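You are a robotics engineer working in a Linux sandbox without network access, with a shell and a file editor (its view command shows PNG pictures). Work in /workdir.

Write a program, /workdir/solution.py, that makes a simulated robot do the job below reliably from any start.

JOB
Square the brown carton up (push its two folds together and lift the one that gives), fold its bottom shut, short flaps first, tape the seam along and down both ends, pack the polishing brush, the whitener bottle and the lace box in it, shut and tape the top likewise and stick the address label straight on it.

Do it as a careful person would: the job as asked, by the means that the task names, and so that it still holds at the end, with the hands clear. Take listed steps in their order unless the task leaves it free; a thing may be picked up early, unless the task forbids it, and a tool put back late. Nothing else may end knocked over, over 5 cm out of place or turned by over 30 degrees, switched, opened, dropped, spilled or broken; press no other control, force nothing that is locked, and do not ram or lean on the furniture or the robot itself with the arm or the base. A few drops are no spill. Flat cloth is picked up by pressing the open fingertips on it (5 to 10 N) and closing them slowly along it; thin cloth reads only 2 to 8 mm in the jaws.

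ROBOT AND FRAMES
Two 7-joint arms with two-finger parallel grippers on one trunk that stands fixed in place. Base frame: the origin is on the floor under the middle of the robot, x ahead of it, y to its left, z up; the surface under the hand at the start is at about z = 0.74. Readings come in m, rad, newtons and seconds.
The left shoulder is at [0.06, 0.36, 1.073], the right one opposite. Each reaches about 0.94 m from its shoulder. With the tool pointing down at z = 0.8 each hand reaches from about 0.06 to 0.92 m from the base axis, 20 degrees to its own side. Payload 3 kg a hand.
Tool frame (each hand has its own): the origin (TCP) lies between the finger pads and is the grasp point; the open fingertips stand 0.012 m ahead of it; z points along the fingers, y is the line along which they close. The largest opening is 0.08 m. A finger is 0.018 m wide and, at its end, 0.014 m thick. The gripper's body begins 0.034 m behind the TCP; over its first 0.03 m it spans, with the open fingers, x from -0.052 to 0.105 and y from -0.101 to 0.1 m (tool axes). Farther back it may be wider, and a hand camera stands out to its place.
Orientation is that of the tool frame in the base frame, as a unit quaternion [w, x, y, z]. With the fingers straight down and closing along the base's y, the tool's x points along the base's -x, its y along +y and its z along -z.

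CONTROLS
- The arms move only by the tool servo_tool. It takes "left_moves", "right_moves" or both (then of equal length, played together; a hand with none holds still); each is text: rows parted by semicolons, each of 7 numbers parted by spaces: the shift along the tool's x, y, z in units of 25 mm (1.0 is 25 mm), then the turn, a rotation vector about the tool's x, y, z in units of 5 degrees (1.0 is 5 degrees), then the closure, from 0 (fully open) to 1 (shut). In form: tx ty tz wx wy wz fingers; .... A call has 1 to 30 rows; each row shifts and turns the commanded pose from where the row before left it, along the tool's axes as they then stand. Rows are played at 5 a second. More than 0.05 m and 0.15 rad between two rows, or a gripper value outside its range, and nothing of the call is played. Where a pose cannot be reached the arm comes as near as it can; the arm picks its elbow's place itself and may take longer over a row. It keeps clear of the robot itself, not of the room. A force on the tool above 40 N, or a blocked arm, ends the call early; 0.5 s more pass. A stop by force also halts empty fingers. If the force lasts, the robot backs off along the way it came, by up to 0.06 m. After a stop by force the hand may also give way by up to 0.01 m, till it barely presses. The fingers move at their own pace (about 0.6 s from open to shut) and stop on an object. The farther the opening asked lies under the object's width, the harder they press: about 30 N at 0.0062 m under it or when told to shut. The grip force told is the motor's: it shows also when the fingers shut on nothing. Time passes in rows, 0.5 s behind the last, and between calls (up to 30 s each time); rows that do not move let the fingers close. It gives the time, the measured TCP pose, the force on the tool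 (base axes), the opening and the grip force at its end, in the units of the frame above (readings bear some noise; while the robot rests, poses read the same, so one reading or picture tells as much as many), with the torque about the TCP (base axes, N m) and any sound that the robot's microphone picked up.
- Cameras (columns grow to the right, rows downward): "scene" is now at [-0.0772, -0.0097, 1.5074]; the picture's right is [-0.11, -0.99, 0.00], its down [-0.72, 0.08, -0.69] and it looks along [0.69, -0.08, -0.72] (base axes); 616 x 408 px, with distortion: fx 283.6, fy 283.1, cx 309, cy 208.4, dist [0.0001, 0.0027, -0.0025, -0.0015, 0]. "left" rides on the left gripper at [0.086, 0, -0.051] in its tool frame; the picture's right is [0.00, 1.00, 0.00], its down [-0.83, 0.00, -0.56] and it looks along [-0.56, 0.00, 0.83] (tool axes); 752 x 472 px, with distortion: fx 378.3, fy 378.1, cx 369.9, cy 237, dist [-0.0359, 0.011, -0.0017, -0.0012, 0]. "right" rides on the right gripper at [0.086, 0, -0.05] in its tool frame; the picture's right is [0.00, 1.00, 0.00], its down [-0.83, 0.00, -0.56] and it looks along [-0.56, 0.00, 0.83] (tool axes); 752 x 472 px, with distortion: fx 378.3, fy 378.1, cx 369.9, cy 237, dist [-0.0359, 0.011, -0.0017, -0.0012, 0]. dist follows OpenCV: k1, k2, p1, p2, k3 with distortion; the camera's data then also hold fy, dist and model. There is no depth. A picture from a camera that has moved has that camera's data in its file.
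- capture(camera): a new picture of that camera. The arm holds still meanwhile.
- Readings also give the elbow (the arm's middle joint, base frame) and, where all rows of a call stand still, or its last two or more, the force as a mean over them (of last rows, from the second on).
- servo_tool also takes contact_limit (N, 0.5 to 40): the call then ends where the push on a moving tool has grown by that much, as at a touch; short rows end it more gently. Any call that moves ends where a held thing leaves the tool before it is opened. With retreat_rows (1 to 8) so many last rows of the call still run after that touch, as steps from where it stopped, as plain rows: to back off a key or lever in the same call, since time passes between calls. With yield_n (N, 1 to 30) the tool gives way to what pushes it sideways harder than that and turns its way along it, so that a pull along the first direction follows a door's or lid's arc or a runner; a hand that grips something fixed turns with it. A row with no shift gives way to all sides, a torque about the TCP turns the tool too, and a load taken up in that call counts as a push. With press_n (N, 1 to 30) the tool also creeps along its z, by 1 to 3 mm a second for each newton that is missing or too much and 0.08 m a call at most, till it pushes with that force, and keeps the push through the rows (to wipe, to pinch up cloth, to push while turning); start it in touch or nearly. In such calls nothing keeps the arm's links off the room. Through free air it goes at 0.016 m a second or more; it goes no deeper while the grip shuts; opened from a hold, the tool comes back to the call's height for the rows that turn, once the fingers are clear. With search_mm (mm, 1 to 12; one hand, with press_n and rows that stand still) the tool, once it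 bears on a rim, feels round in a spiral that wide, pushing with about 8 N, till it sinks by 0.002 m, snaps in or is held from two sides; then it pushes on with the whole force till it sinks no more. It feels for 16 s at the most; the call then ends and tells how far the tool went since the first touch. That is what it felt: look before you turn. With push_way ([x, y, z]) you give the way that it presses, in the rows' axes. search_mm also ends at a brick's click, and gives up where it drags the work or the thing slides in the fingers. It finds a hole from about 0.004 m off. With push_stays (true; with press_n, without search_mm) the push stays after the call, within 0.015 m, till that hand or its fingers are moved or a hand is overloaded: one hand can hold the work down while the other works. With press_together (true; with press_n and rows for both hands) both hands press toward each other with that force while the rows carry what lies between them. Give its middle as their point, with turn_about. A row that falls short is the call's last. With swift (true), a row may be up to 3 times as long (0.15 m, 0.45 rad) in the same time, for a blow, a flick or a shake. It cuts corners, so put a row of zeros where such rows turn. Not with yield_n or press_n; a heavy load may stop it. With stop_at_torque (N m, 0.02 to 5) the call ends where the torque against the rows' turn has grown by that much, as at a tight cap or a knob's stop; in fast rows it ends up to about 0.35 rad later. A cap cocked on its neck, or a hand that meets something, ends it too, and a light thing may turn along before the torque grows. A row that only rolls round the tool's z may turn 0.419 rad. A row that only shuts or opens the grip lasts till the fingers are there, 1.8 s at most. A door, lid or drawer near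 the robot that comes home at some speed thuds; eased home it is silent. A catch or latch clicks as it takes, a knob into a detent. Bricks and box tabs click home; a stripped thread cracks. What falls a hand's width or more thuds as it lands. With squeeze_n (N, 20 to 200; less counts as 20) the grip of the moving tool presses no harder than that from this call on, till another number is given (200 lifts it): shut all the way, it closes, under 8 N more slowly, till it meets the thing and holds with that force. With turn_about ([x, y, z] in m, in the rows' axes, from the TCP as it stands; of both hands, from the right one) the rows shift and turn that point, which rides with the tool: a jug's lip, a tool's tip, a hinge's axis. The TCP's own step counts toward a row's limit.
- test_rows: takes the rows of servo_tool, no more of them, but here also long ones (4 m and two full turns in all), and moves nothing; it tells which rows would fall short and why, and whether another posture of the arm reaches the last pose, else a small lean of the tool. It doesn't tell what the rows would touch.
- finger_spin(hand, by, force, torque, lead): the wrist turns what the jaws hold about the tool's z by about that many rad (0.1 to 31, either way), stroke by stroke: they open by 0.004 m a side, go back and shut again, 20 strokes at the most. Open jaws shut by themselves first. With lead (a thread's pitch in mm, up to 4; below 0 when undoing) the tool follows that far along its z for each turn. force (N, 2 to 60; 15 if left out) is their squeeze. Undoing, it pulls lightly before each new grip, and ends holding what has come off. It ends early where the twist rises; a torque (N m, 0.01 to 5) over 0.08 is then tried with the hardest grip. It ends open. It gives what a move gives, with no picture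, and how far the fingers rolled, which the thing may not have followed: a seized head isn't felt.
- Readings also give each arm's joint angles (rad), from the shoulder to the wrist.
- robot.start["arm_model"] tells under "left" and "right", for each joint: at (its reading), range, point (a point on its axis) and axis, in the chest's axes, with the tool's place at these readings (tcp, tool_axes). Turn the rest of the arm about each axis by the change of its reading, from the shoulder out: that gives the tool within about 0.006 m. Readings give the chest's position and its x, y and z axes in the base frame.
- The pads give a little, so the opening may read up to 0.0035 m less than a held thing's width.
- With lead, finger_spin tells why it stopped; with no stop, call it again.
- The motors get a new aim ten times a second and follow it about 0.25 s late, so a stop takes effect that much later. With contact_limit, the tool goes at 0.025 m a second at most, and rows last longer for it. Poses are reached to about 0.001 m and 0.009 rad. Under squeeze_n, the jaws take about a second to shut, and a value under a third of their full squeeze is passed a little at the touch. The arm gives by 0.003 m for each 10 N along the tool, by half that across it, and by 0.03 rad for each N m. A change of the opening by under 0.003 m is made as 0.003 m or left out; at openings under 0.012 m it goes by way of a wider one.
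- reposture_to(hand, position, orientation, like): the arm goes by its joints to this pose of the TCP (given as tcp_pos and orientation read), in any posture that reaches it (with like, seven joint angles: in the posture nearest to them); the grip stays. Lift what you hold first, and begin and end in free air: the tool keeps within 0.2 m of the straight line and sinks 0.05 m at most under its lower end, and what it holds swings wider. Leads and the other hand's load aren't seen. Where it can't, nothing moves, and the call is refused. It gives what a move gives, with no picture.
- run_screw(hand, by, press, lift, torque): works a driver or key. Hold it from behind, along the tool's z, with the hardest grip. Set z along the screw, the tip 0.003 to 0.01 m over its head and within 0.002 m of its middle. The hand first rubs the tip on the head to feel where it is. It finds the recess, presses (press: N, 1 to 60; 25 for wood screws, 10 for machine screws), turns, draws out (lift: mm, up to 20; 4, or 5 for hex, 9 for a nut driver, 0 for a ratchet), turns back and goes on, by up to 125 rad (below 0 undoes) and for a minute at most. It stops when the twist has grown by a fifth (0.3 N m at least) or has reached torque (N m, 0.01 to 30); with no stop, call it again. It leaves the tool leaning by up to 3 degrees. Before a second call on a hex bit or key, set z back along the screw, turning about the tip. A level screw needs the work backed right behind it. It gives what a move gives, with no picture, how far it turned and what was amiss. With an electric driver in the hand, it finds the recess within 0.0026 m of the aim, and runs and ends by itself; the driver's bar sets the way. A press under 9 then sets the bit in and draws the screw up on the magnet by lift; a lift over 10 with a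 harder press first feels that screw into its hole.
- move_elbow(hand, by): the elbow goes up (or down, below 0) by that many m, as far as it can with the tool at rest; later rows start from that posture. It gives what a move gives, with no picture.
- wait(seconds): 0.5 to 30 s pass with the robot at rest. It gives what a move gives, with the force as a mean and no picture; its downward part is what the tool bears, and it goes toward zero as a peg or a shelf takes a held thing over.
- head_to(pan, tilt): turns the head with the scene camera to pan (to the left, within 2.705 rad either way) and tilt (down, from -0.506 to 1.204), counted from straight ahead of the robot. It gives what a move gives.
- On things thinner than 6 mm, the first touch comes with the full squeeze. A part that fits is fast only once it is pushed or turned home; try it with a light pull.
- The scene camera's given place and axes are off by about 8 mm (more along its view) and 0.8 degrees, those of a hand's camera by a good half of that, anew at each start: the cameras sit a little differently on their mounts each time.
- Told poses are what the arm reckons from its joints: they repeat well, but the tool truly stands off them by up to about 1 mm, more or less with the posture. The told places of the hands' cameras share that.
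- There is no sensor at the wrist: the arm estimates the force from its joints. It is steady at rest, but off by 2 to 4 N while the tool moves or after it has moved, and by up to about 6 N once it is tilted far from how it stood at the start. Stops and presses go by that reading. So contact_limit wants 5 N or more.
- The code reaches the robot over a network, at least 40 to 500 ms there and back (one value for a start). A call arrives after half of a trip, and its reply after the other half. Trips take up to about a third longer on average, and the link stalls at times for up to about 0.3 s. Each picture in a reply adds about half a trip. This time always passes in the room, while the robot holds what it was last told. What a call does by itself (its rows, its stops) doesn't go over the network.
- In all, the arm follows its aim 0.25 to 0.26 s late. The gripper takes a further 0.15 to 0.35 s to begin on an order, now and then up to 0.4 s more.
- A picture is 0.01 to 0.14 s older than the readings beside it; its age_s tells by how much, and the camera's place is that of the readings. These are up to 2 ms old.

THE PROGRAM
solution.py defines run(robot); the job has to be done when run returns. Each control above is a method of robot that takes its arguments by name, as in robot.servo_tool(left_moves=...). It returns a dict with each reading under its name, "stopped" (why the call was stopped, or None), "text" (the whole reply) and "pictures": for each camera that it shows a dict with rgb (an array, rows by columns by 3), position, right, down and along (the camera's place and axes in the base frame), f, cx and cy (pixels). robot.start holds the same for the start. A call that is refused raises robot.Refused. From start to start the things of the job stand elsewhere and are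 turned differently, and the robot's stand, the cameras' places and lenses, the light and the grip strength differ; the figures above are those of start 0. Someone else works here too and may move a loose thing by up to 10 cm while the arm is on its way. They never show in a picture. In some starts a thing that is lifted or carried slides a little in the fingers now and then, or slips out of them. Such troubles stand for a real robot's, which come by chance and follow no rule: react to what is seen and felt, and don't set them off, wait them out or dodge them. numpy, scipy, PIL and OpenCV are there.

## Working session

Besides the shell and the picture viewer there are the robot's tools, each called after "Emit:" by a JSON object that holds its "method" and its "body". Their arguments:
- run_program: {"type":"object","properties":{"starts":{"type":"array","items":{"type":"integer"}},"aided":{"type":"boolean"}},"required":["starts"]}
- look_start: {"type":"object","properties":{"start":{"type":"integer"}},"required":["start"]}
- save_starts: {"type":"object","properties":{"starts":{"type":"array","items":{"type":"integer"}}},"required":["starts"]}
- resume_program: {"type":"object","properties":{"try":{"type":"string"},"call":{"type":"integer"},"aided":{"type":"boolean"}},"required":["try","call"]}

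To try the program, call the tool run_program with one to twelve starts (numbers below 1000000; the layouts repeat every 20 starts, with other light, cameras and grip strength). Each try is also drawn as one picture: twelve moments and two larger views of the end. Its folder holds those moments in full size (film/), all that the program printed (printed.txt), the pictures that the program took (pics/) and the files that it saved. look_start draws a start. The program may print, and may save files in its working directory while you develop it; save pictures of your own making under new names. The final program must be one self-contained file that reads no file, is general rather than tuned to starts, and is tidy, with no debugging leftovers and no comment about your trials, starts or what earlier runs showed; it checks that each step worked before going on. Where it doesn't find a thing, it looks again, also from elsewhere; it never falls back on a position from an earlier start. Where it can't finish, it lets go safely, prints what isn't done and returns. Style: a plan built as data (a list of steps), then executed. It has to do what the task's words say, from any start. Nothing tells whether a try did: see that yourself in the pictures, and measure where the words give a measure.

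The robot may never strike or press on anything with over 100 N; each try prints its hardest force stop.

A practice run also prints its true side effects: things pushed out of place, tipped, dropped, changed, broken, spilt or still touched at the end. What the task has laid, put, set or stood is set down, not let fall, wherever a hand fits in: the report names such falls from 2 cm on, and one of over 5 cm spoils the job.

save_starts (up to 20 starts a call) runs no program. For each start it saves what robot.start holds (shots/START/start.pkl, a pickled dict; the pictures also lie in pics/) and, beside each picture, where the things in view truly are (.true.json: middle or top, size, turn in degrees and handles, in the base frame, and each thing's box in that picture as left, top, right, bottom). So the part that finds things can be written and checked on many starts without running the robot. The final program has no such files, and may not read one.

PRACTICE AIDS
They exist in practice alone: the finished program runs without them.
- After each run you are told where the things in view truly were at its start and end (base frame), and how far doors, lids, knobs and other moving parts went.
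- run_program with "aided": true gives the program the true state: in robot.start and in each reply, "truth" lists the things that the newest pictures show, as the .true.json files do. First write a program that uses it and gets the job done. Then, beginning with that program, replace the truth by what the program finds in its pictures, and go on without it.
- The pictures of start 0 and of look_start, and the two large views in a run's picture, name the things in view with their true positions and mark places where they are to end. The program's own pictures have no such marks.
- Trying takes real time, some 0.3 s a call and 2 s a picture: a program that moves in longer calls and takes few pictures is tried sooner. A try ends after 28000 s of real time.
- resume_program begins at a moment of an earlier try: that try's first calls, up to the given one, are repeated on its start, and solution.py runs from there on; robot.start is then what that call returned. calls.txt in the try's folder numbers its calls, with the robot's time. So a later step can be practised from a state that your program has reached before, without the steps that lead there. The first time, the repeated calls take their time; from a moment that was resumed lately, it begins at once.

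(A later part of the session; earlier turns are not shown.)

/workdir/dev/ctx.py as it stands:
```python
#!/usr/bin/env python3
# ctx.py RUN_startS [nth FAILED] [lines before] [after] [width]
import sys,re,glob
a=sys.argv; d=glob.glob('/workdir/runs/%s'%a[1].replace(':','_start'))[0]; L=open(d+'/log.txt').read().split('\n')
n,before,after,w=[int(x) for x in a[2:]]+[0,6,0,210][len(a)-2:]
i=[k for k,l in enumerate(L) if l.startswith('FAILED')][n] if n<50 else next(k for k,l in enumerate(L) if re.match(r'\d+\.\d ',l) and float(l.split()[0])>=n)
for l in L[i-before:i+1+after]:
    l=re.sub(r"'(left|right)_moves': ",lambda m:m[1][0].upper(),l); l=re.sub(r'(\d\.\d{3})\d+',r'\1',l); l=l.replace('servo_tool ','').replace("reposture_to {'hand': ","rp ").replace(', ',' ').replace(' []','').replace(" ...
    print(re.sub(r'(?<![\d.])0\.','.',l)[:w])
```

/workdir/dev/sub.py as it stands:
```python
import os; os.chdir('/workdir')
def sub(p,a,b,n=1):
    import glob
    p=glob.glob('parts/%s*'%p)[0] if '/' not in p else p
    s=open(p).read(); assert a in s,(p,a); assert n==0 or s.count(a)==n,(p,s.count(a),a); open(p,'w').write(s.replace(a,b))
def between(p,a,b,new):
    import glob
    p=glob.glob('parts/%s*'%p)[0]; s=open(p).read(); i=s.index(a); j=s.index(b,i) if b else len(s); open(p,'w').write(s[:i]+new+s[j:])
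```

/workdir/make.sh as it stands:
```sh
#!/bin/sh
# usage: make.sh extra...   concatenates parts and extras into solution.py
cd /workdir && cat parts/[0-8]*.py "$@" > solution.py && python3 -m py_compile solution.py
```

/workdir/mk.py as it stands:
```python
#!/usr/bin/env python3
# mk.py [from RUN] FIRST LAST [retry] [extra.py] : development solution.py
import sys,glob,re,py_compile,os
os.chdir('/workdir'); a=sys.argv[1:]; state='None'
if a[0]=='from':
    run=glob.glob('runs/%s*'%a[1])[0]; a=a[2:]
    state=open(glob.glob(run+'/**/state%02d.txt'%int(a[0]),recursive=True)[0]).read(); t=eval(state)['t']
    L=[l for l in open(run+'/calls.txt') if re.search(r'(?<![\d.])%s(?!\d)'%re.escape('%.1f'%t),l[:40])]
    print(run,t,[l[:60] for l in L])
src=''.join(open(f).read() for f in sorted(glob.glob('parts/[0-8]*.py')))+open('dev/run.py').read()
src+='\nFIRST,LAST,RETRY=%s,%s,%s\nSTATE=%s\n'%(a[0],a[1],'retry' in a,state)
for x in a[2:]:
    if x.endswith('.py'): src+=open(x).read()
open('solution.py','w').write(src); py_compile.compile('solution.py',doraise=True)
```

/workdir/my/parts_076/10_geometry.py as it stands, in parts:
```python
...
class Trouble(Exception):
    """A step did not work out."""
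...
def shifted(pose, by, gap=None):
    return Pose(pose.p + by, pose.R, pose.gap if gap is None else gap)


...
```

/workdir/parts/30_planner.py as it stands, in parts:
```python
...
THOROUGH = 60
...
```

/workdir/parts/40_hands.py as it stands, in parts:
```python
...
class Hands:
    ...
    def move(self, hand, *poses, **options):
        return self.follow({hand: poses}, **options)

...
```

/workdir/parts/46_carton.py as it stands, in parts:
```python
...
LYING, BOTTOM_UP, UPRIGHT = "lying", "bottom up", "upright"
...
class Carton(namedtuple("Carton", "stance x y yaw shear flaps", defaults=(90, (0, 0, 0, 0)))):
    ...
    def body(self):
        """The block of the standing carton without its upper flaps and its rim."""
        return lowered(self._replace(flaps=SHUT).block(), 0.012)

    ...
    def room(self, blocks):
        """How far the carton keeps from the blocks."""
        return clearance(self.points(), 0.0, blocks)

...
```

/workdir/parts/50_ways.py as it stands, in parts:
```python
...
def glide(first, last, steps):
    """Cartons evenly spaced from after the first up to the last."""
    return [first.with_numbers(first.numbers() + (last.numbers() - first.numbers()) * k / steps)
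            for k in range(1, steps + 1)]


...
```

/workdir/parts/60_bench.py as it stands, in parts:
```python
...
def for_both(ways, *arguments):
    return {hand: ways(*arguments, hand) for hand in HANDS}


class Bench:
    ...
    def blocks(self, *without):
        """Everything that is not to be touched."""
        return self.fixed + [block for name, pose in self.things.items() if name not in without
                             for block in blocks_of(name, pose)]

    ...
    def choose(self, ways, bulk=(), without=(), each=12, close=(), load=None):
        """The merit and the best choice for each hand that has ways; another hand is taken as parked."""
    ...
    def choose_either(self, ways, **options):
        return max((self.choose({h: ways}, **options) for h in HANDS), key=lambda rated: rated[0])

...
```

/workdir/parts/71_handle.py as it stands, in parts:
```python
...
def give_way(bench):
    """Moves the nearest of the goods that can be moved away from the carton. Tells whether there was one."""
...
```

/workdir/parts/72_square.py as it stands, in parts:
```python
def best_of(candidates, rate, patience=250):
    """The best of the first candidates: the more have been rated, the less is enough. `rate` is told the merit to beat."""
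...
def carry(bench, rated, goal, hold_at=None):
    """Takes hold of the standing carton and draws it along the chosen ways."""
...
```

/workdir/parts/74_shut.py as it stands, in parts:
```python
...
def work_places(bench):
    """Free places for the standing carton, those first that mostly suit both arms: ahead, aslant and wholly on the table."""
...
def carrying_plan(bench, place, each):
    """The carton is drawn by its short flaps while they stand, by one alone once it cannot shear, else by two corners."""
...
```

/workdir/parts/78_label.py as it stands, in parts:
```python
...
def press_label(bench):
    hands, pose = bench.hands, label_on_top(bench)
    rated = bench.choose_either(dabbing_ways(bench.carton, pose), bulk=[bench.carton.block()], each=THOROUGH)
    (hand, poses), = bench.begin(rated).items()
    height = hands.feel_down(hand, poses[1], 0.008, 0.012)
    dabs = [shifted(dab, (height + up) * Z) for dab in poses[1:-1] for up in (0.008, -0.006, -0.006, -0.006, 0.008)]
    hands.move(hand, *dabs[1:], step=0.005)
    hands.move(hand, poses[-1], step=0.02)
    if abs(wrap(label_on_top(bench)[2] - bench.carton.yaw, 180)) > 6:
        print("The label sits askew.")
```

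```bash
cd /workdir && cat > /tmp/e6.py <<'EOF'
exec(open('/workdir/dev/sub.py').read())
between('74', "def carrying_plan", "def press_down", '''def carrying_plan(bench, carton, place, each):
    """The carton is drawn by its short flaps while they stand, by one alone once it cannot shear, else by two corners."""
    steps = 2 + round(math.dist(carton[1:3], place[1:3]) / 0.06 + abs(place.yaw - carton.yaw) / 20)
    path = [carton, *glide(carton, place, steps)]
    if min(c.room(bench.blocks()) for c in path[1:]) < 0.012:
        return 0, None
    if max(carton.flaps) > 15:
        return bench.choose(for_both(caging_ways, path), each=each)
    ways = for_both(pinching_ways, path)
    if carton.stance == UPRIGHT:
        return bench.choose_either(ways["left"], bulk=[carton.body()], each=each)
    return bench.choose(ways, bulk=[carton.body()], each=each)


def carrying_stops(bench, place, each):
    """The merit and the stops for bringing the carton to a place, with a new hold half way where one does not last."""
    carton, midway = bench.carton, glide(bench.carton, place, 2)[0]
    direct = carrying_plan(bench, carton, place, each)[0]
    if direct > 0.3:
        return direct, [place]
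    halves = 0.3 * min(carrying_plan(bench, *leg, each)[0] for leg in ((carton, midway), (midway, place)))
    return (halves, [midway, place]) if halves > direct else (direct, [place])


def make_room(merit_of, wanted, bench):
    """Brings the standing carton to where the arms can do the coming work on it."""
    def rate(each, place, to_beat):
        merit = merit_of(bench, place, to_beat, each)
        return min(merit, 2 * carrying_stops(bench, place, each // 5)[0]) if merit > to_beat else 0

    for attempt, enough in enumerate((wanted, min(wanted, 0.3), 0.2, 0.1, 0.1)):
        here = merit_of(bench, bench.carton, 0, THOROUGH)
        if here > enough:
            return
        merit, place = best_of(work_places(bench), partial(rate, min(20 + 20 * attempt, THOROUGH)))
        if merit > 1.2 * here:
            for stop in carrying_stops(bench, place, THOROUGH)[1]:
                carry(bench, carrying_plan(bench, bench.carton, stop, THOROUGH), stop)
        elif here > 0.1:
            return
        elif attempt and not give_way(bench):
            break
    raise Trouble("there is no place to work on the carton")


''')
EOF
python3 /tmp/e6.py; grep -n "carrying_plan" dev/dry.py; python3 dev/ctx.py 089:151 8 12 0 200 | grep -v OTHER | cut -c1-190; grep -A30 "^## 11 press" runs/089_start146/log.txt | grep servo | sed 's/l p.*r p/r p/' | cut -c1-140; grep -h -A30 "^## 11 press" runs/089_*/log.txt | grep "moves': 30" | grep -o "F\[[^]]*\] g0" | tr '\n' ' '
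```

```text
1884.7 {R3} l p[.400 .520 1.220] F[-.6 -1.2 -.9] g.0/17 r p[.567 -.704 .777] F[-.3 1.7 .4] g22.0/21 T[-.35 -.28 .18]
1886.9 {R7} l p[.400 .520 1.220] F[-.9 -1.3 -1.4] g.0/17 r p[.566 -.704 .770] F[-.9 .9 -.4] g22.0/21 T[-.18 -.23 .19]
1888.8 {R4} l p[.4 .520 1.220] F[-.9 -1.3 -1.3] g.0/16 r p[.566 -.704 .769] F[-1.0 1.2 1.0] g58.0/0 T[-.08 .01 .17]
1890.5 {R5} l p[.400 .520 1.220] F[-2.3 -2.4 1.1] g.0/16 r p[.566 -.704 .879] F[-1.2 1.3 .6] g58.0/0 T[-.25 -.09 .02]
1892.3 rp 'right'} l p[.400 .519 1.220] F[-2.4 -.6 2.1] g.0/17 r p[.544 -.572 1.069] F[-1.3 -.2 .2] g58.0/0 
1894.1 rp 'right'} l p[.400 .519 1.220] F[-.5 -2.4 2.1] g.0/17 r p[.399 -.520 1.219] F[-1.9 -.3 .6] g58.0/0 
1894.1 capture 'scene'}  [.493 -.169 .792] 30.0/90 
1896.6 rp 'right'} l p[.399 .520 1.220] F[-1.6 -1.5 .5] g.0/16 r p[.434 -.305 1.039] F[.0 .4 .0] g58.0/0 
1896.6 capture 'right'}  [.493 -.169 .792] 30.0/90 LTF=92 FTF=90 BTF=90 LW=88 RTF=95 LBF=90
1899.9 rp 'right'} l p[.4 .519 1.220] F[-1.8 -.2 .7] g.0/17 r p[.605 -.230 1.072] F[-1.3 -.7 1.2] g58.0/0 
1902.8 rp 'right'} l p[.400 .519 1.220] F[-.2 -2.4 1.6] g.0/16 r p[.713 -.138 1.007] F[-1.0 -.3 1.8] g58.0/0 
1902.8 capture 'right'}  [.493 -.169 .792] 30.0/90 RTF=95 BTF=90 FTF=90 LTF=92 LBF=90 LW=88
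FAILED 9 tape_seam t=1903 Trouble('the tape does not hold the seam') ['tape_seam:2330']
1034.5 servo_tool {'right_moves': 3} r p[0.5201, -0.1593, 0.9266] F[-0.7, 0.3, 2.2] g0.0/17 T[0.01, -0.04, 0.02] []
1037.0 servo_tool {'right_moves': 8} r p[0.5197, -0.16, 0.8647] F[-0.5, 0.1, -0.1] g0.0/17 T[0.03, -0.01, 0.01] []
1038.4 servo_tool {'right_moves': 4} r p[0.5197, -0.1599, 0.862] F[-0.4, -0.4, 1.2] g0.0/18 T[0.21, 0.07, 0.11] []
1039.7 servo_tool {'right_moves': 4} r p[0.5196, -0.16, 0.859] F[0.7, 0.0, 2.1] g0.0/17 T[0.12, 0.22, 0.13] []
1041.1 servo_tool {'right_moves': 4} r p[0.52, -0.1597, 0.8569] F[-0.4, 0.0, 3.6] g0.0/18 T[0.09, 0.05, 0.19] []
1042.4 servo_tool {'right_moves': 4} r p[0.52, -0.1597, 0.8568] F[-2.8, -1.5, 10.9] g0.0/18 T[0.13, 0.11, 0.18] []
1049.0 servo_tool {'right_moves': 30} r p[0.5604, -0.1375, 0.8568] F[-1.0, -1.0, 3.8] g0.0/17 T[0.09, 0.31, 0.18] []
1055.6 servo_tool {'right_moves': 30} r p[0.4806, -0.182, 0.8605] F[-0.1, -1.0, 0.2] g0.0/17 T[0.07, 0.02, 0.05] []
1062.1 servo_tool {'right_moves': 30} r p[0.4696, -0.1634, 0.8608] F[0.0, 0.1, -0.2] g0.0/18 T[0.21, 0.13, 0.05] []
1068.7 servo_tool {'right_moves': 30} r p[0.5715, -0.1563, 0.8566] F[-1.8, -0.8, 3.7] g0.0/17 T[0.25, 0.07, -0.04] []
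1073.8 servo_tool {'right_moves': 23} r p[0.5499, -0.1177, 0.8653] F[-0.8, -0.2, 0.2] g0.0/17 T[0.06, 0.09, 0.07] []
1075.2 servo_tool {'right_moves': 4} r p[0.55, -0.1182, 0.9268] F[-1.8, -0.2, 1.1] g0.0/18 T[0.22, 0.02, 0.09] []
F[-1.1, 1.7, 1.3] g0 F[-5.2, -0.1, 4.9] g0 F[-0.6, 0.2, 0.0] g0 F[-1.3, 0.3, -0.4] g0 F[-0.6, 0.0, 1.8] g0 F[0.0, 1.8, 2.6] g0 F[-1.4, 0.8, 1.1] g0 F[-3.4, 3.1, 5.8] g0 F[-0.5, -1.1, -0.6] g0 F[-0.9, 0.9, 5.3] g0 F[0.6, -0.6, -0.6] g0 F[-0.3, 2.5, 0.7] g0 F[0.7, 0.1, -0.6] g0 F[0.2, 1.7, 1.4] g0 F[1.2, -0.2, -0.2] g0 F[-0.6, 1.2, 3.3] g0 F[-1.2, -0.7, 6.2] g0 F[-0.2, -1.4, 0.0] g0 F[-0.4, -3.1, -0.8] g0 F[-0.7, -1.0, 3.7] g0 F[-1.3, 1.1, 5.2] g0 F[-1.4, -0.2, 1.3] g0 F[-1.0, 0.9, 1.2] g0 F[-1.3, 1.8, 4.5] g0 F[-2.6, 0.8, 4.8] g0 F[1.1, -0.2, -2.1] g0 F[-1.9, -0.5, 1.5] g0 F[1.1, -0.1, -2.2] g0 F[-1.9, -0.2, 0.2] g0 F[1.1, 0.0, -2.2] g0 F[-1.8, 0.4, 3.0] g0 F[0.3, 0.3, -2.4] g0 F[0.0, 1.5, 7.6] g0 F[1.9, 0.7, 0.5] g0 F[0.4, -1.6, 2.3] g0 F[1.7, 0.5, 0.2] g0 F[2.7, -1.3, 2.5] g0 F[1.6, 2.3, 0.5] g0 F[1.0, 0.7, 6.4] g0 F[1.0, 1.7, -0.4] g0 F[0.2, 0.4, -0.2] g0 F[-1.0, -1.0, 3.8] g0 F[-1.2, 0.0, -0.1] g0 F[-0.1, -1.0, 0.2] g0 F[-2.6, -0.1, -1.0] g0 F[0.0, 0.1, -0.2] g0 F[-0.9, 1.4, -0.2] g0 F[-1.8, -0.8, 3.7] g0 F[0.1, 1.4, 6.6] g0 F[1.9, -1.7, -0.5] g0 F[1.7, -0.8, -0.8] g0 F[1.8, -1.6, -0.7] g0 F[1.8, -0.8, 0.9] g0 F[2.3, -1.7, -1.0] g0 F[0.7, -0.9, 3.4] g0 F[2.0, -1.6, -1.2] g0 F[-3.0, -2.4, 7.0] g0 F[-1.1, 0.2, 1.7] g0 F[-1.2, 0.3, 2.1] g0 F[-2.3, -1.6, 6.7] g0 F[-2.2, 0.4, 1.8] g0 F[-1.5, -0.4, 1.7] g0 F[-2.6, -0.7, 5.8] g0 F[-1.4, 1.0, 6.5] g0 F[0.7, 0.0, -0.4] g0 F[-0.5, 0.3, 1.5] g0 F[0.2, 0.4, -0.4] g0 F[0.8, -0.5, 1.9] g0 F[0.6, 0.2, 0.1] g0 F[-1.3, 0.9, 8.4] g0 F[0.4, 0.0, 0.7] g0 F[-1.0, 1.0, 0.6] g0 F[-2.1, -3.2, 4.2] g0 F[-1.1, 0.8, 1.7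] g0 F[-0.9, -1.7, 0.0] g0 F[-0.9, 0.3, 1.8] g0 F[-0.4, -1.5, 0.5] g0 F[-2.2, -0.5, 1.7] g0 F[-3.3, -2.3, 5.0] g0 F[0.0, -1.1, 1.4] g0 F[-3.1, -2.4, 4.0] g0 F[0.3, 0.1, 1.5] g0 F[-4.4, -1.3, -1.2] g0 F[0.3, -1.3, 1.7] g0 F[-2.6, 0.2, -0.6] g0 F[1.7, -1.8, 0.8] g0 F[-4.5, -1.1, 4.5] g0 
```

```bash
cd /workdir && sed -n '/^## 11 press/,$p' runs/089_start151/log.txt | grep -E "servo|FAILED" | sed 's/l p.*r p/r p/; s/servo_tool//; s/right_moves/R/' | cut -c1-150 | head -30
```

```text
2167.6  {'R': 3} r p[0.5212, -0.203, 0.9269] F[-1.4, 0.7, 2.2] g0.0/15 T[-0.3, -0.12, 0.04] []
2170.5  {'R': 8} r p[0.5216, -0.2027, 0.8652] F[0.5, -0.3, 1.0] g0.0/16 T[-0.1, 0.02, 0.06] []
2172.0  {'R': 4} r p[0.5215, -0.2029, 0.862] F[-0.1, -1.2, 1.3] g0.0/15 T[0.03, -0.02, 0.1] []
2173.5  {'R': 4} r p[0.5216, -0.2027, 0.8592] F[-1.0, -1.3, 1.9] g0.0/15 T[0.07, -0.19, 0.16] []
2175.0  {'R': 4} r p[0.5215, -0.2025, 0.8575] F[-2.5, -1.1, 6.4] g0.0/16 T[0.04, -0.11, 0.13] []
2176.5  {'R': 4} r p[0.5215, -0.2025, 0.8575] F[-4.0, -1.9, 11.3] g0.0/15 T[0.07, -0.07, 0.15] []
2183.2  {'R': 30} r p[0.5603, -0.1787, 0.8573] F[-3.0, -2.4, 7.0] g0.0/15 T[0.22, -0.1, 0.08] []
2189.9  {'R': 30} r p[0.4821, -0.2271, 0.8605] F[-1.1, 0.2, 1.7] g0.0/15 T[-0.03, -0.06, 0.03] []
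2196.6  {'R': 30} r p[0.4711, -0.2079, 0.8601] F[-1.2, 0.3, 2.1] g0.0/15 T[-0.17, -0.13, 0.07] []
2197.8  {'R': 30} r p[0.471, -0.2077, 0.8575] F[-2.7, 0.9, 2.3] g9.9/0 T[-0.2, -0.2, 0.02] ['stopped in row 3 (right hand): the force on the tool pass
FAILED 11 press_label t=2198 Trouble('stopped in row 3 (right hand): the force on the tool passed its limit at 40 N (the readings are from after the s
2201.8  {'left_moves': 15, 'R': 15} r p[0.5212, -0.2029, 0.9272] F[-1.1, -1.3, 0.8] g0.0/0 T[0.12, -0.09, 0.12] []
2213.3  {'R': 3} r p[0.522, -0.2032, 0.9275] F[-0.9, -0.1, 1.5] g0.0/0 T[-0.03, -0.06, 0.07] []
2216.2  {'R': 8} r p[0.5213, -0.2031, 0.8649] F[-0.2, 0.8, 1.7] g0.0/0 T[-0.17, -0.04, 0.23] []
2217.7  {'R': 4} r p[0.5215, -0.203, 0.862] F[-1.2, 0.7, 1.3] g0.0/0 T[-0.15, -0.08, 0.09] []
2219.2  {'R': 4} r p[0.5216, -0.2027, 0.859] F[-0.8, 0.4, 1.5] g0.0/0 T[-0.08, 0.01, 0.09] []
2220.7  {'R': 4} r p[0.5211, -0.2029, 0.8574] F[-3.1, 0.0, 6.1] g0.0/0 T[-0.14, -0.06, 0.18] []
2222.2  {'R': 4} r p[0.5211, -0.2029, 0.8574] F[-4.9, -0.6, 11.0] g0.0/0 T[-0.14, -0.04, 0.2] []
2228.9  {'R': 30} r p[0.5608, -0.179, 0.8575] F[-2.3, -1.6, 6.7] g0.0/0 T[-0.17, -0.09, 0.16] []
2235.6  {'R': 30} r p[0.4826, -0.2271, 0.8602] F[-2.2, 0.4, 1.8] g0.0/0 T[-0.01, -0.18, 0.01] []
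2242.3  {'R': 30} r p[0.471, -0.2076, 0.8601] F[-1.5, -0.4, 1.7] g0.0/0 T[-0.04, -0.22, 0.04] []
2249.0  {'R': 30} r p[0.5727, -0.197, 0.8573] F[-2.6, -0.7, 5.8] g0.0/0 T[-0.08, -0.02, 0.12] []
2254.3  {'R': 23} r p[0.5499, -0.1593, 0.8643] F[-0.5, -0.1, 1.8] g0.0/0 T[-0.1, -0.04, 0.15] []
2255.8  {'R': 4} r p[0.5499, -0.1597, 0.9262] F[-1.6, 1.4, 1.0] g0.0/0 T[-0.2, -0.24, 0.11] []
```

```bash
cd /workdir && cat > /tmp/e7.py <<'EOF'
exec(open('/workdir/dev/sub.py').read())
sub('78', """    dabs = [shifted(dab, (height + up) * Z) for dab in poses[1:-1] for up in (0.008, -0.006, -0.006, -0.006, 0.008)]
    hands.move(hand, *dabs[1:], step=0.005)
""", """    ups = (0.008, *np.linspace(0.003, -0.006, 7), -0.006, 0, 0.008)
    hands.move(hand, *(shifted(dab, (height + up) * Z) for dab in poses[1:-1] for up in ups), step=0.01)
""")
EOF
python3 /tmp/e7.py; ./mk.py 0 13 retry
```

```text
(no output)
```

Emit:
{"method": "run_program", "body": {"starts": [151,139,149,121,39], "aided": true}}

```text
start 151: the program ran to its end; ended at 1216 s after 550 calls; force stops 1, the hardest at 40 N; side effects: none; picture: runs/090_start151/film.png
truly, at the start (base frame, m): brown carton middle [0.608, -0.239, 0.742], turned -100.0 degrees; polishing brush middle [0.485, 0.002, 0.759], turned 57.0 degrees; brown carton inside top [0.564, -0.232, 0.828], turned -100.0 degrees; whitener bottle middle [0.443, 0.192, 0.775], turned -44.0 degrees; lace box middle [0.624, 0.127, 0.755], turned -100.0 degrees; address label middle [0.743, 0.03, 0.815], turned -77.0 degrees; brown carton back bottom flap middle [0.488, -0.391, 0.752], turned to 0.0 degrees (shut 90.0, open 0.0); brown carton back wall middle [0.58, -0.407, 0.752], turned to 178.0 degrees (shut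 90.0, open 0.0); steel rod middle [0.605, 0.302, 0.762], turned 0.0 degrees; brown carton front bottom flap middle [0.516, -0.224, 0.742], turned to 0.0 degrees (shut 90.0, open 0.0); label feeder middle [0.768, 0.036, 0.777], turned -77.0 degrees; brown carton right bottom flap middle [0.486, -0.426, 0.745], turned to -0.0 degrees (shut 90.0, open 0.0); brown carton left bottom flap middle [0.526, -0.19, 0.749], turned to 0.0 degrees (shut 90.0, open 0.0); brown carton left wall middle [0.614, -0.205, 0.749], turned to 2.0 degrees (shut 90.0, open 0.0); steel rod middle [0.605, 0.336, 0.762], turned 0.0 degrees; brown carton back top flap middle [0.673, -0.422, 0.752], turned to 0.0 degrees (shut 90.0, open 0.0)
truly, at the end (base frame, m): brown carton middle [0.515, -0.113, 0.792], turned 0.0 degrees; address label middle [0.511, -0.159, 0.845], turned -90.0 degrees
truly, parts that move: brown carton back bottom flap turns from 90 (shut) to 0 (open) degrees: 0 at the start, -8.1 to 90.4 on the way, 90.3 at the end; brown carton back wall turns from 90 (shut) to 0 (open) degrees: 178 at the start, 45.3 to 178 on the way, 92.2 at the end; brown carton front bottom flap turns from 90 (shut) to 0 (open) degrees: 0 at the start, -0.9 to 90.4 on the way, 90 at the end; brown carton right bottom flap turns from 90 (shut) to 0 (open) degrees: -0 at the start, -0.3 to 154.4 on the way, 89.9 at the end; brown carton left bottom flap turns from 90 (shut) to 0 (open) degrees: 0 at the start, -0.3 to 154.9 on the way, 89.7 at the end; brown carton left wall turns from 90 (shut) to 0 (open) degrees: 2 at the start, 2 to 134.7 on the way, 87.8 at the end; brown carton back top flap turns from 90 (shut) to 0 (open) degrees: 0 at the start, -1.4 to 90.4 on the way, 90.3 at the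 end; brown carton right top flap turns from 90 (shut) to 0 (open) degrees: -0 at the start, -0.1 to 154.4 on the way, 93.5 at the end
FAILED 7 pack t=680 Trouble('the arms found no free way') ['pack:2450', 'begin:1672', 'take_up:1667', 'take_up:614', 'fail:443']
Trouble while trying to pack the whitener bottle: the arms found no free way
FAILED 7 pack t=720 Trouble('stopped in row 1 (left hand): the force on the tool passed its limit at 40 N (the readings are from after the stop); the commanded pose is now the measured one') ['pack:2449', 'take:1757', 'grip:464', 'follow:435', 'fail:443']
Trouble while trying to pack the whitener bottle: stopped in row 1 (left hand): the force on the tool passed its limit at 40 N (the readings are from after the stop); the commanded pose is now the measured one
ALL DONE upright 0.5159 -0.1995 yaw -180.1 sh 90.0 fl [90. 90. 90. 90.] | [0.515, -0.113, 0.792] 0.0/90

start 139: the program ran to its end; ended at 1857 s after 776 calls; force stops 0; side effects: none; picture: runs/090_start139/film.png
truly, at the start (base frame, m): brown carton middle [0.699, -0.255, 0.742], turned -109.0 degrees; polishing brush middle [0.588, 0.001, 0.759], turned 156.0 degrees; brown carton inside top [0.657, -0.24, 0.828], turned -109.0 degrees; whitener bottle middle [0.693, 0.112, 0.775], turned 93.0 degrees; lace box middle [0.569, 0.181, 0.755], turned -29.0 degrees; address label middle [0.814, 0.037, 0.815], turned -63.0 degrees; brown carton front bottom flap middle [0.61, -0.225, 0.742], turned to 0.0 degrees (shut 90.0, open 0.0); brown carton back bottom flap middle [0.556, -0.386, 0.752], turned to 0.0 degrees (shut 90.0, open 0.0); brown carton left bottom flap middle [0.625, -0.193, 0.749], turned to 0.0 degrees (shut 90.0, open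 0.0); steel rod middle [0.705, 0.302, 0.762], turned 0.0 degrees; brown carton right bottom flap middle [0.548, -0.42, 0.745], turned to -0.0 degrees (shut 90.0, open 0.0); steel rod middle [0.705, 0.336, 0.762], turned 0.0 degrees; label feeder middle [0.837, 0.049, 0.777], turned -63.0 degrees; steel rod middle [0.705, 0.37, 0.762], turned 0.0 degrees; brown carton back wall middle [0.645, -0.416, 0.752], turned to 178.0 degrees (shut 90.0, open 0.0); brown carton left wall middle [0.71, -0.221, 0.749], turned to 2.0 degrees (shut 90.0, open 0.0)
truly, at the end (base frame, m): brown carton middle [0.594, -0.194, 0.792], turned 12.0 degrees; address label middle [0.608, -0.237, 0.845], turned 102.0 degrees
truly, parts that move: brown carton front bottom flap turns from 90 (shut) to 0 (open) degrees: 0 at the start, 0 to 90.5 on the way, 90 at the end; brown carton back bottom flap turns from 90 (shut) to 0 (open) degrees: 0 at the start, -5 to 90.4 on the way, 90.3 at the end; brown carton left bottom flap turns from 90 (shut) to 0 (open) degrees: 0 at the start, -0.3 to 155 on the way, 92.4 at the end; brown carton right bottom flap turns from 90 (shut) to 0 (open) degrees: -0 at the start, -0.2 to 154.4 on the way, 90.6 at the end; brown carton back wall turns from 90 (shut) to 0 (open) degrees: 178 at the start, 45.8 to 178 on the way, 91.5 at the end; brown carton left wall turns from 90 (shut) to 0 (open) degrees: 2 at the start, 2 to 134.2 on the way, 88.5 at the end; brown carton left top flap turns from 90 (shut) to 0 (open) degrees: 0 at the start, -1.3 to 153.5 on the way, 94.1 at the end; brown carton back top flap turns from 90 (shut) to 0 (open) degrees: 0 at the start, -1.5 to 90.4 on the way, 90.3 at the end
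FAILED 2 fold_long_flaps t=334 Trouble('the long flaps do not stay folded') ['fold_long_flaps:2194']
Trouble while trying to fold the bottom shut: the long flaps do not stay folded
FAILED 2 fold_long_flaps t=403 Trouble('the long flaps do not stay folded') ['fold_long_flaps:2194']
Trouble while trying to fold the bottom shut: the long flaps do not stay folded
FAILED 2 fold_long_flaps t=466 Trouble('the long flaps do not stay folded') ['fold_long_flaps:2194']
Trouble while trying to fold the bottom shut: the long flaps do not stay folded
FAILED 2 fold_long_flaps t=534 Trouble('the long flaps do not stay folded') ['fold_long_flaps:2194']
Trouble while trying to fold the bottom shut: the long flaps do not stay folded
FAILED 2 fold_long_flaps t=609 Trouble('the long flaps do not stay folded') ['fold_long_flaps:2194']
Trouble while trying to fold the bottom shut: the long flaps do not stay folded
FAILED 2 fold_long_flaps t=684 Trouble('the long flaps do not stay folded') ['fold_long_flaps:2194']
Trouble while trying to fold the bottom shut: the long flaps do not stay folded
FAILED 2 fold_long_flaps t=748 Trouble('the long flaps do not stay folded') ['fold_long_flaps:2194']
Trouble while trying to fold the bottom shut: the long flaps do not stay folded
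FAILED 2 fold_long_flaps t=821 Trouble('the long flaps do not stay folded') ['fold_long_flaps:2194']
Trouble while trying to fold the bottom shut: the long flaps do not stay folded
ALL DONE upright 0.6135 -0.2781 yaw -168.0 sh 90.1 fl [90. 90. 90. 90.] | [0.594, -0.194, 0.792] 12.0/90

start 149: the program ran to its end; ended at 1279 s after 599 calls; force stops 1, the hardest at 40 N; side effects: none; picture: runs/090_start149/film.png
truly, at the start (base frame, m): polishing brush middle [0.38, 0.015, 0.759], turned 113.0 degrees; brown carton inside top [0.388, -0.213, 0.828], turned -74.0 degrees; whitener bottle middle [0.315, 0.192, 0.775], turned 179.0 degrees; lace box middle [0.453, 0.2, 0.755], turned 30.0 degrees; address label middle [0.58, 0.053, 0.815], turned -58.0 degrees; label feeder middle [0.602, 0.066, 0.777], turned -58.0 degrees; brown carton back top flap middle [0.568, -0.339, 0.752], turned to 0.0 degrees (shut 90.0, open 0.0); leaflet middle [0.756, -0.293, 0.873], turned -97.0 degrees; brown carton back wall middle [0.477, -0.364, 0.752], turned to 178.0 degrees (shut 90.0, open 0.0); brown carton front top flap middle [0.521, -0.175, 0.742], turned to 0.0 degrees (shut 90.0, open 0.0); steel rod middle [0.455, 0.352, 0.762], turned 0.0 degrees; brown carton back bottom flap middle [0.387, -0.39, 0.752], turned to 0.0 degrees (shut 90.0, open 0.0); brown carton left top flap middle [0.508, -0.142, 0.749], turned to 0.0 degrees (shut 90.0, open 0.0); brown carton left wall middle [0.421, -0.167, 0.749], turned to 2.0 degrees (shut 90.0, open 0.0); steel rod middle [0.455, 0.386, 0.762], turned 0.0 degrees; brown carton front bottom flap middle [0.341, -0.226, 0.742], turned to 0.0 degrees (shut 90.0, open 0.0)
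truly, at the end (base frame, m): brown carton middle [0.401, -0.114, 0.792], turned 11.0 degrees; address label middle [0.403, -0.159, 0.845], turned -79.0 degrees
truly, parts that move: brown carton back top flap turns from 90 (shut) to 0 (open) degrees: 0 at the start, -1.8 to 90.6 on the way, 90.4 at the end; brown carton back wall turns from 90 (shut) to 0 (open) degrees: 178 at the start, 45.7 to 178 on the way, 91.2 at the end; brown carton front top flap turns from 90 (shut) to 0 (open) degrees: 0 at the start, -1.1 to 90.5 on the way, 90.5 at the end; brown carton back bottom flap turns from 90 (shut) to 0 (open) degrees: 0 at the start, -5.1 to 90.6 on the way, 90 at the end; brown carton left top flap turns from 90 (shut) to 0 (open) degrees: 0 at the start, -1.3 to 154.2 on the way, 95.4 at the end; brown carton left wall turns from 90 (shut) to 0 (open) degrees: 2 at the start, 2 to 134.3 on the way, 88.8 at the end; brown carton front bottom flap turns from 90 (shut) to 0 (open) degrees: 0 at the start, -1.5 to 90.5 on the way, 90.4 at the end; brown carton left bottom flap turns from 90 (shut) to 0 (open) degrees: 0 at the start, -0.1 to 158.4 on the way, 90 at the end
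FAILED 10 peel_label t=1080 Trouble('stopped in row 1 (right hand): the force on the tool passed its limit at 40 N (the readings are from after the stop); the commanded pose is now the measured one') ['peel_label:2494', 'play:455', 'follow:435', 'fail:443']
Trouble while trying to lay the label on: stopped in row 1 (right hand): the force on the tool passed its limit at 40 N (the readings are from after the stop); the commanded pose is now the measured one
ALL DONE upright 0.4233 -0.1983 yaw -169.5 sh 90.1 fl [90. 90. 90. 90.] | [0.401, -0.114, 0.792] 11.0/90

start 121: the program ran to its end; ended at 1472 s after 767 calls; force stops 0; side effects: none; picture: runs/090_start121/film.png
truly, at the start (base frame, m): brown carton middle [0.48, -0.065, 0.742], turned -90.0 degrees; polishing brush middle [0.415, 0.125, 0.759], turned 0.0 degrees; brown carton inside top [0.435, -0.065, 0.828], turned -90.0 degrees; whitener bottle middle [0.387, 0.207, 0.775], turned 10.0 degrees; lace box middle [0.353, 0.321, 0.755], turned 67.0 degrees; address label middle [0.59, 0.18, 0.815], turned -90.0 degrees; label feeder middle [0.616, 0.18, 0.777], turned -90.0 degrees; brown carton back top flap middle [0.574, -0.235, 0.752], turned to 0.0 degrees (shut 90.0, open 0.0); leaflet middle [0.849, -0.15, 0.873], turned -90.0 degrees; steel rod middle [0.505, 0.452, 0.762], turned 0.0 degrees; brown carton front top flap middle [0.574, -0.065, 0.742], turned to 0.0 degrees (shut 90.0, open 0.0); brown carton left top flap middle [0.57, -0.03, 0.749], turned to 0.0 degrees (shut 90.0, open 0.0); brown carton back wall middle [0.48, -0.235, 0.752], turned to 178.0 degrees (shut 90.0, open 0.0); steel rod middle [0.505, 0.486, 0.762], turned 0.0 degrees; brown carton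 left wall middle [0.48, -0.03, 0.749], turned to 2.0 degrees (shut 90.0, open 0.0); steel rod middle [0.505, 0.52, 0.762], turned 0.0 degrees
truly, at the end (base frame, m): brown carton middle [0.456, -0.174, 0.792], turned 41.0 degrees; address label middle [0.485, -0.211, 0.845], turned -49.0 degrees
truly, parts that move: brown carton back top flap turns from 90 (shut) to 0 (open) degrees: 0 at the start, -1.5 to 90.4 on the way, 90.3 at the end; brown carton front top flap turns from 90 (shut) to 0 (open) degrees: 0 at the start, -0.9 to 90.4 on the way, 90.4 at the end; brown carton left top flap turns from 90 (shut) to 0 (open) degrees: 0 at the start, -1.2 to 155.3 on the way, 94 at the end; brown carton back wall turns from 90 (shut) to 0 (open) degrees: 178 at the start, 45.3 to 178 on the way, 92.3 at the end; brown carton left wall turns from 90 (shut) to 0 (open) degrees: 2 at the start, 2 to 134.7 on the way, 87.7 at the end; brown carton left bottom flap turns from 90 (shut) to 0 (open) degrees: 0 at the start, -0.2 to 155.6 on the way, 89.9 at the end; brown carton front bottom flap turns from 90 (shut) to 0 (open) degrees: 0 at the start, 0 to 90.4 on the way, 90 at the end; brown carton back bottom flap turns from 90 (shut) to 0 (open) degrees: 0 at the start, -5.4 to 90.4 on the way, 90 at the end
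FAILED 3 tape_seam t=402 Trouble('the tape does not hold the seam') ['tape_seam:2348']
Trouble while trying to tape the bottom: the tape does not hold the seam
FAILED 3 tape_seam t=559 Trouble('the tape does not hold the seam') ['tape_seam:2348']
Trouble while trying to tape the bottom: the tape does not hold the seam
FAILED 3 tape_seam t=707 Trouble('the tape does not hold the seam') ['tape_seam:2348']
Trouble while trying to tape the bottom: the tape does not hold the seam
FAILED 6 pack t=920 Trouble('stopped in row 7 (right hand): the held thing left the tool; the commanded pose is now the measured one') ['pack:2449', 'take:1762', 'shift:461', 'move:458', 'follow:435']
Trouble while trying to pack the polishing brush: stopped in row 7 (right hand): the held thing left the tool; the commanded pose is now the measured one
The polishing brush has slipped out of the right hand.
FAILED 6 pack t=980 Trouble('stopped in row 8 (right hand): the held thing left the tool; the commanded pose is now the measured one') ['pack:2449', 'take:1762', 'shift:461', 'move:458', 'follow:435']
Trouble while trying to pack the polishing brush: stopped in row 8 (right hand): the held thing left the tool; the commanded pose is now the measured one
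The polishing brush has slipped out of the right hand.
FAILED 9 tape_seam t=1179 Trouble('the tape gun has been moved') ['tape_seam:2323', 'take:1747']
Trouble while trying to tape the top: the tape gun has been moved
ALL DONE upright 0.5153 -0.2387 yaw -138.7 sh 90.1 fl [90. 90. 90. 90.] | [0.456, -0.174, 0.792] 41.0/90

start 39: the program ran to its end; ended at 1975 s after 935 calls; force stops 0; side effects: none; picture: runs/090_start39/film.png
truly, at the start (base frame, m): brown carton middle [0.699, -0.254, 0.742], turned -109.0 degrees; polishing brush middle [0.588, 0.001, 0.759], turned 156.0 degrees; brown carton inside top [0.657, -0.24, 0.828], turned -109.0 degrees; whitener bottle middle [0.693, 0.112, 0.775], turned 93.0 degrees; lace box middle [0.569, 0.181, 0.755], turned -28.0 degrees; address label middle [0.814, 0.037, 0.815], turned -63.0 degrees; brown carton back bottom flap middle [0.556, -0.385, 0.752], turned to 0.0 degrees (shut 90.0, open 0.0); brown carton front bottom flap middle [0.61, -0.224, 0.742], turned to 0.0 degrees (shut 90.0, open 0.0); brown carton back wall middle [0.645, -0.415, 0.752], turned to 178.0 degrees (shut 90.0, open 0.0); brown carton left bottom flap middle [0.625, -0.192, 0.749], turned to 0.0 degrees (shut 90.0, open 0.0); brown carton left wall middle [0.71, -0.221, 0.749], turned to 2.0 degrees (shut 90.0, open 0.0); brown carton right bottom flap middle [0.549, -0.42, 0.745], turned to -0.0 degrees (shut 90.0, open 0.0); brown carton back top flap middle [0.734, -0.445, 0.752], turned to 0.0 degrees (shut 90.0, open 0.0); brown carton front top flap middle [0.788, -0.284, 0.742], turned to 0.0 degrees (shut 90.0, open 0.0); brown carton left top flap middle [0.795, -0.25, 0.749], turned to 0.0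 degrees (shut 90.0, open 0.0); leaflet middle [0.983, -0.346, 0.873], turned -99.0 degrees
truly, at the end (base frame, m): brown carton middle [0.614, -0.448, 0.876], turned 1.0 degrees; polishing brush middle [0.588, 0.001, 0.759], turned 156.0 degrees; brown carton inside top [0.612, -0.361, 0.921], turned 1.0 degrees; whitener bottle middle [0.693, 0.112, 0.775], turned 93.0 degrees; lace box middle [0.569, 0.181, 0.755], turned -28.0 degrees; address label middle [0.814, 0.037, 0.815], turned -63.0 degrees; brown carton left bottom flap middle [0.537, -0.364, 0.921], turned to 93.0 degrees (shut 90.0, open 0.0); brown carton front bottom flap middle [0.613, -0.405, 0.927], turned to 90.3 degrees (shut 90.0, open 0.0); brown carton left wall middle [0.493, -0.363, 0.876], turned to 87.8 degrees (shut 90.0, open 0.0); brown carton back bottom flap middle [0.618, -0.317, 0.927], turned to 90.3 degrees (shut 90.0, open 0.0); brown carton right bottom flap middle [0.694, -0.358, 0.92], turned to 93.9 degrees (shut 90.0, open 0.0)
truly, parts that move: brown carton back bottom flap turns from 90 (shut) to 0 (open) degrees: 0 at the start, -5.6 to 90.4 on the way, 90.3 at the end; brown carton front bottom flap turns from 90 (shut) to 0 (open) degrees: 0 at the start, 0 to 90.4 on the way, 90.3 at the end; brown carton back wall turns from 90 (shut) to 0 (open) degrees: 178 at the start, 45.3 to 178 on the way, 92.2 at the end; brown carton left bottom flap turns from 90 (shut) to 0 (open) degrees: 0 at the start, -0.2 to 153.8 on the way, 93 at the end; brown carton left wall turns from 90 (shut) to 0 (open) degrees: 2 at the start, 2 to 134.7 on the way, 87.8 at the end; brown carton right bottom flap turns from 90 (shut) to 0 (open) degrees: -0 at the start, -0.5 to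 155.3 on the way, 93.9 at the end; brown carton back top flap turns from 90 (shut) to 0 (open) degrees: 0 at the start, -0.9 to 2 on the way, 0.1 at the end; brown carton front top flap turns from 90 (shut) to 0 (open) degrees: 0 at the start, -1.4 to 2.8 on the way, 1.1 at the end
FAILED 3 tape_seam t=660 Trouble('the tape does not hold the seam') ['tape_seam:2348']
Trouble while trying to tape the bottom: the tape does not hold the seam
FAILED 3 tape_seam t=867 Trouble('the tape does not hold the seam') ['tape_seam:2348']
Trouble while trying to tape the bottom: the tape does not hold the seam
FAILED 3 tape_seam t=960 Trouble('the tape gun has been moved') ['tape_seam:2323', 'take:1747']
Trouble while trying to tape the bottom: the tape gun has been moved
FAILED 3 tape_seam t=1176 Trouble('the tape does not hold the seam') ['tape_seam:2348']
Trouble while trying to tape the bottom: the tape does not hold the seam
FAILED 3 tape_seam t=1386 Trouble('the tape does not hold the seam') ['tape_seam:2348']
Trouble while trying to tape the bottom: the tape does not hold the seam
FAILED 3 tape_seam t=1432 Trouble('the tape gun has been moved') ['tape_seam:2323', 'take:1747']
Trouble while trying to tape the bottom: the tape gun has been moved
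FAILED 3 tape_seam t=1490 Trouble('the right hand met something above the tape gun') ['tape_seam:2323', 'take:1756']
Trouble while trying to tape the bottom: the right hand met something above the tape gun
FAILED 3 tape_seam t=1705 Trouble('the tape does not hold the seam') ['tape_seam:2348']
Trouble while trying to tape the bottom: the tape does not hold the seam
FAILED 3 tape_seam t=1912 Trouble('the tape does not hold the seam') ['tape_seam:2348']
Trouble while trying to tape the bottom: the tape does not hold the seam
FAILED 3 tape_seam t=1962 Trouble('the tape gun has been moved') ['tape_seam:2323', 'take:1747']
Trouble while trying to tape the bottom: the tape gun has been moved
GAVE UP at 3 tape the bottom
```

```bash
cd /workdir; python3 dev/f52.py 090 | grep -E "t39|121" | awk '{print $1,$2,$4,$5,$6,$7,$8,$9,$10,$NF}' | grep -v "^$" | awk 'NR<=26' | cut -c8-70; python3 dev/f50.py 090 | grep -E "t39|121|151" | cut -c1-130
```

```text
t121 402.3 0.40/0.36 wall [48 48 47 38 12] FAIL
t121 412.0 0.40/0.35 wall [47 47 46 35 11] -1]
t121 559.4 0.39/0.35 wall [48 48 46 33 11] FAIL
t121 569.1 0.39/0.35 wall [49 48 46 36 11] 1]
t121 706.7 0.40/0.36 wall [49 50 47 37 12] FAIL
t121 715.5 0.39/0.36 wall [48 48 46 33 11] 0]
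t121 721.9 0.38/0.35 wall [32 33 36 39 40] 27]
t121 1333.8 0.39/0.35 wall [44 44 43 43 44] 28]
t121 1341.0 0.39/0.35 wall [49 51 50 51 52] 33]
rt39 648.4 0.41/0.34 wall [40 39 39 38 37] 22]
rt39 660.0 0.34/0.31 wall [10 12 13 14 13] FAIL
rt39 678.5 0.40/0.34 wall [36 36 27 17 14] 0]
rt39 692.2 0.34/-0.01 wall [34 11 10 11 13] 0]
rt39 860.2 0.32/0.28 wall [42 39 37 37 36] 22]
rt39 867.4 0.36/0.32 wall [12 11 12 12 12] FAIL
rt39 933.8 0.38/0.31 wall [41 39 38 39 39] 24]
rt39 945.6 0.34/0.31 wall [11 13 12 14 14] 0]
rt39 983.6 0.39/0.32 wall [41 39 38 39 38] 24]
rt39 994.8 0.34/0.31 wall [13 14 12 14 14] -1]
rt39 1164.6 0.38/0.32 wall [41 40 39 38 37] 23]
rt39 1175.9 0.35/0.31 wall [11 14 13 13 14] FAIL
rt39 1193.9 0.11/0.06 wall [42 41 41 41 41] 28]
rt39 1207.6 0.31/0.27 wall [14 15 14 16 15] -2]
rt39 1372.9 0.39/0.33 wall [42 39 39 39 38] 24]
rt39 1386.2 0.35/0.31 wall [12 14 13 15 13] FAIL
rt39 1405.5 0.38/0.33 wall [41 41 39 40 38] 23]
tart121 285.7 F 22 tilt 95.0 centre lat -3.8 roller lat -16.2 est err lat -0.8 yaw -0.3 [2, 1, 2, 4, 2, 1, 1, 1] FAIL
tart121 441.6 F 22 tilt 94.0 centre lat -2.3 roller lat -12.2 est err lat -0.2 yaw -0.2 [2, 2, 3, 2, 1, 1] FAIL
tart121 593.8 F 22 tilt 94.0 centre lat -4.5 roller lat -14.4 est err lat -1.2 yaw -0.3 [2, 1, 2, 3, 2] FAIL
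tart121 1216.8 F 22 tilt 93.0 centre lat 0.1 roller lat -7.4 est err lat 1.1 yaw -0.5 [1, 3, 1, 4, 2, 1, 1, 3] 
tart151 299.8 F 21 tilt 94.0 centre lat -2.5 roller lat -12.4 est err lat -0.0 yaw -0.4 [2, 1, 2, 3, 2, 1, 1] 
tart151 900.7 F 21 tilt 95.0 centre lat -5.6 roller lat -18.0 est err lat -0.5 yaw 0.1 [1, 2, 1, 1, 4, 2, 1, 2] 
start39 514.0 F 21 tilt 94.0 centre lat -0.0 roller lat -9.9 est err lat 2.7 yaw -0.3 [2, 1, 1, 4, 2] FAIL
start39 725.2 F 21 tilt 95.0 centre lat 0.8 roller lat -11.6 est err lat 2.3 yaw -0.5 [2, 1, 1, 4, 2] FAIL
start39 1028.8 F 21 tilt 94.0 centre lat 3.6 roller lat -6.3 est err lat 2.4 yaw -0.9 [2] FAIL
start39 1244.1 F 21 tilt 94.0 centre lat 3.6 roller lat -6.3 est err lat 2.7 yaw -0.8 [3, 1, 4, 2] FAIL
start39 1558.4 F 21 tilt 95.0 centre lat 2.5 roller lat -9.8 est err lat 2.8 yaw -0.8 [2, 1, 1, 3, 2] FAIL
start39 1768.2 F 21 tilt 94.0 centre lat 0.6 roller lat -9.3 est err lat 1.9 yaw -0.7 [2, 1, 1, 4, 2] FAIL
```

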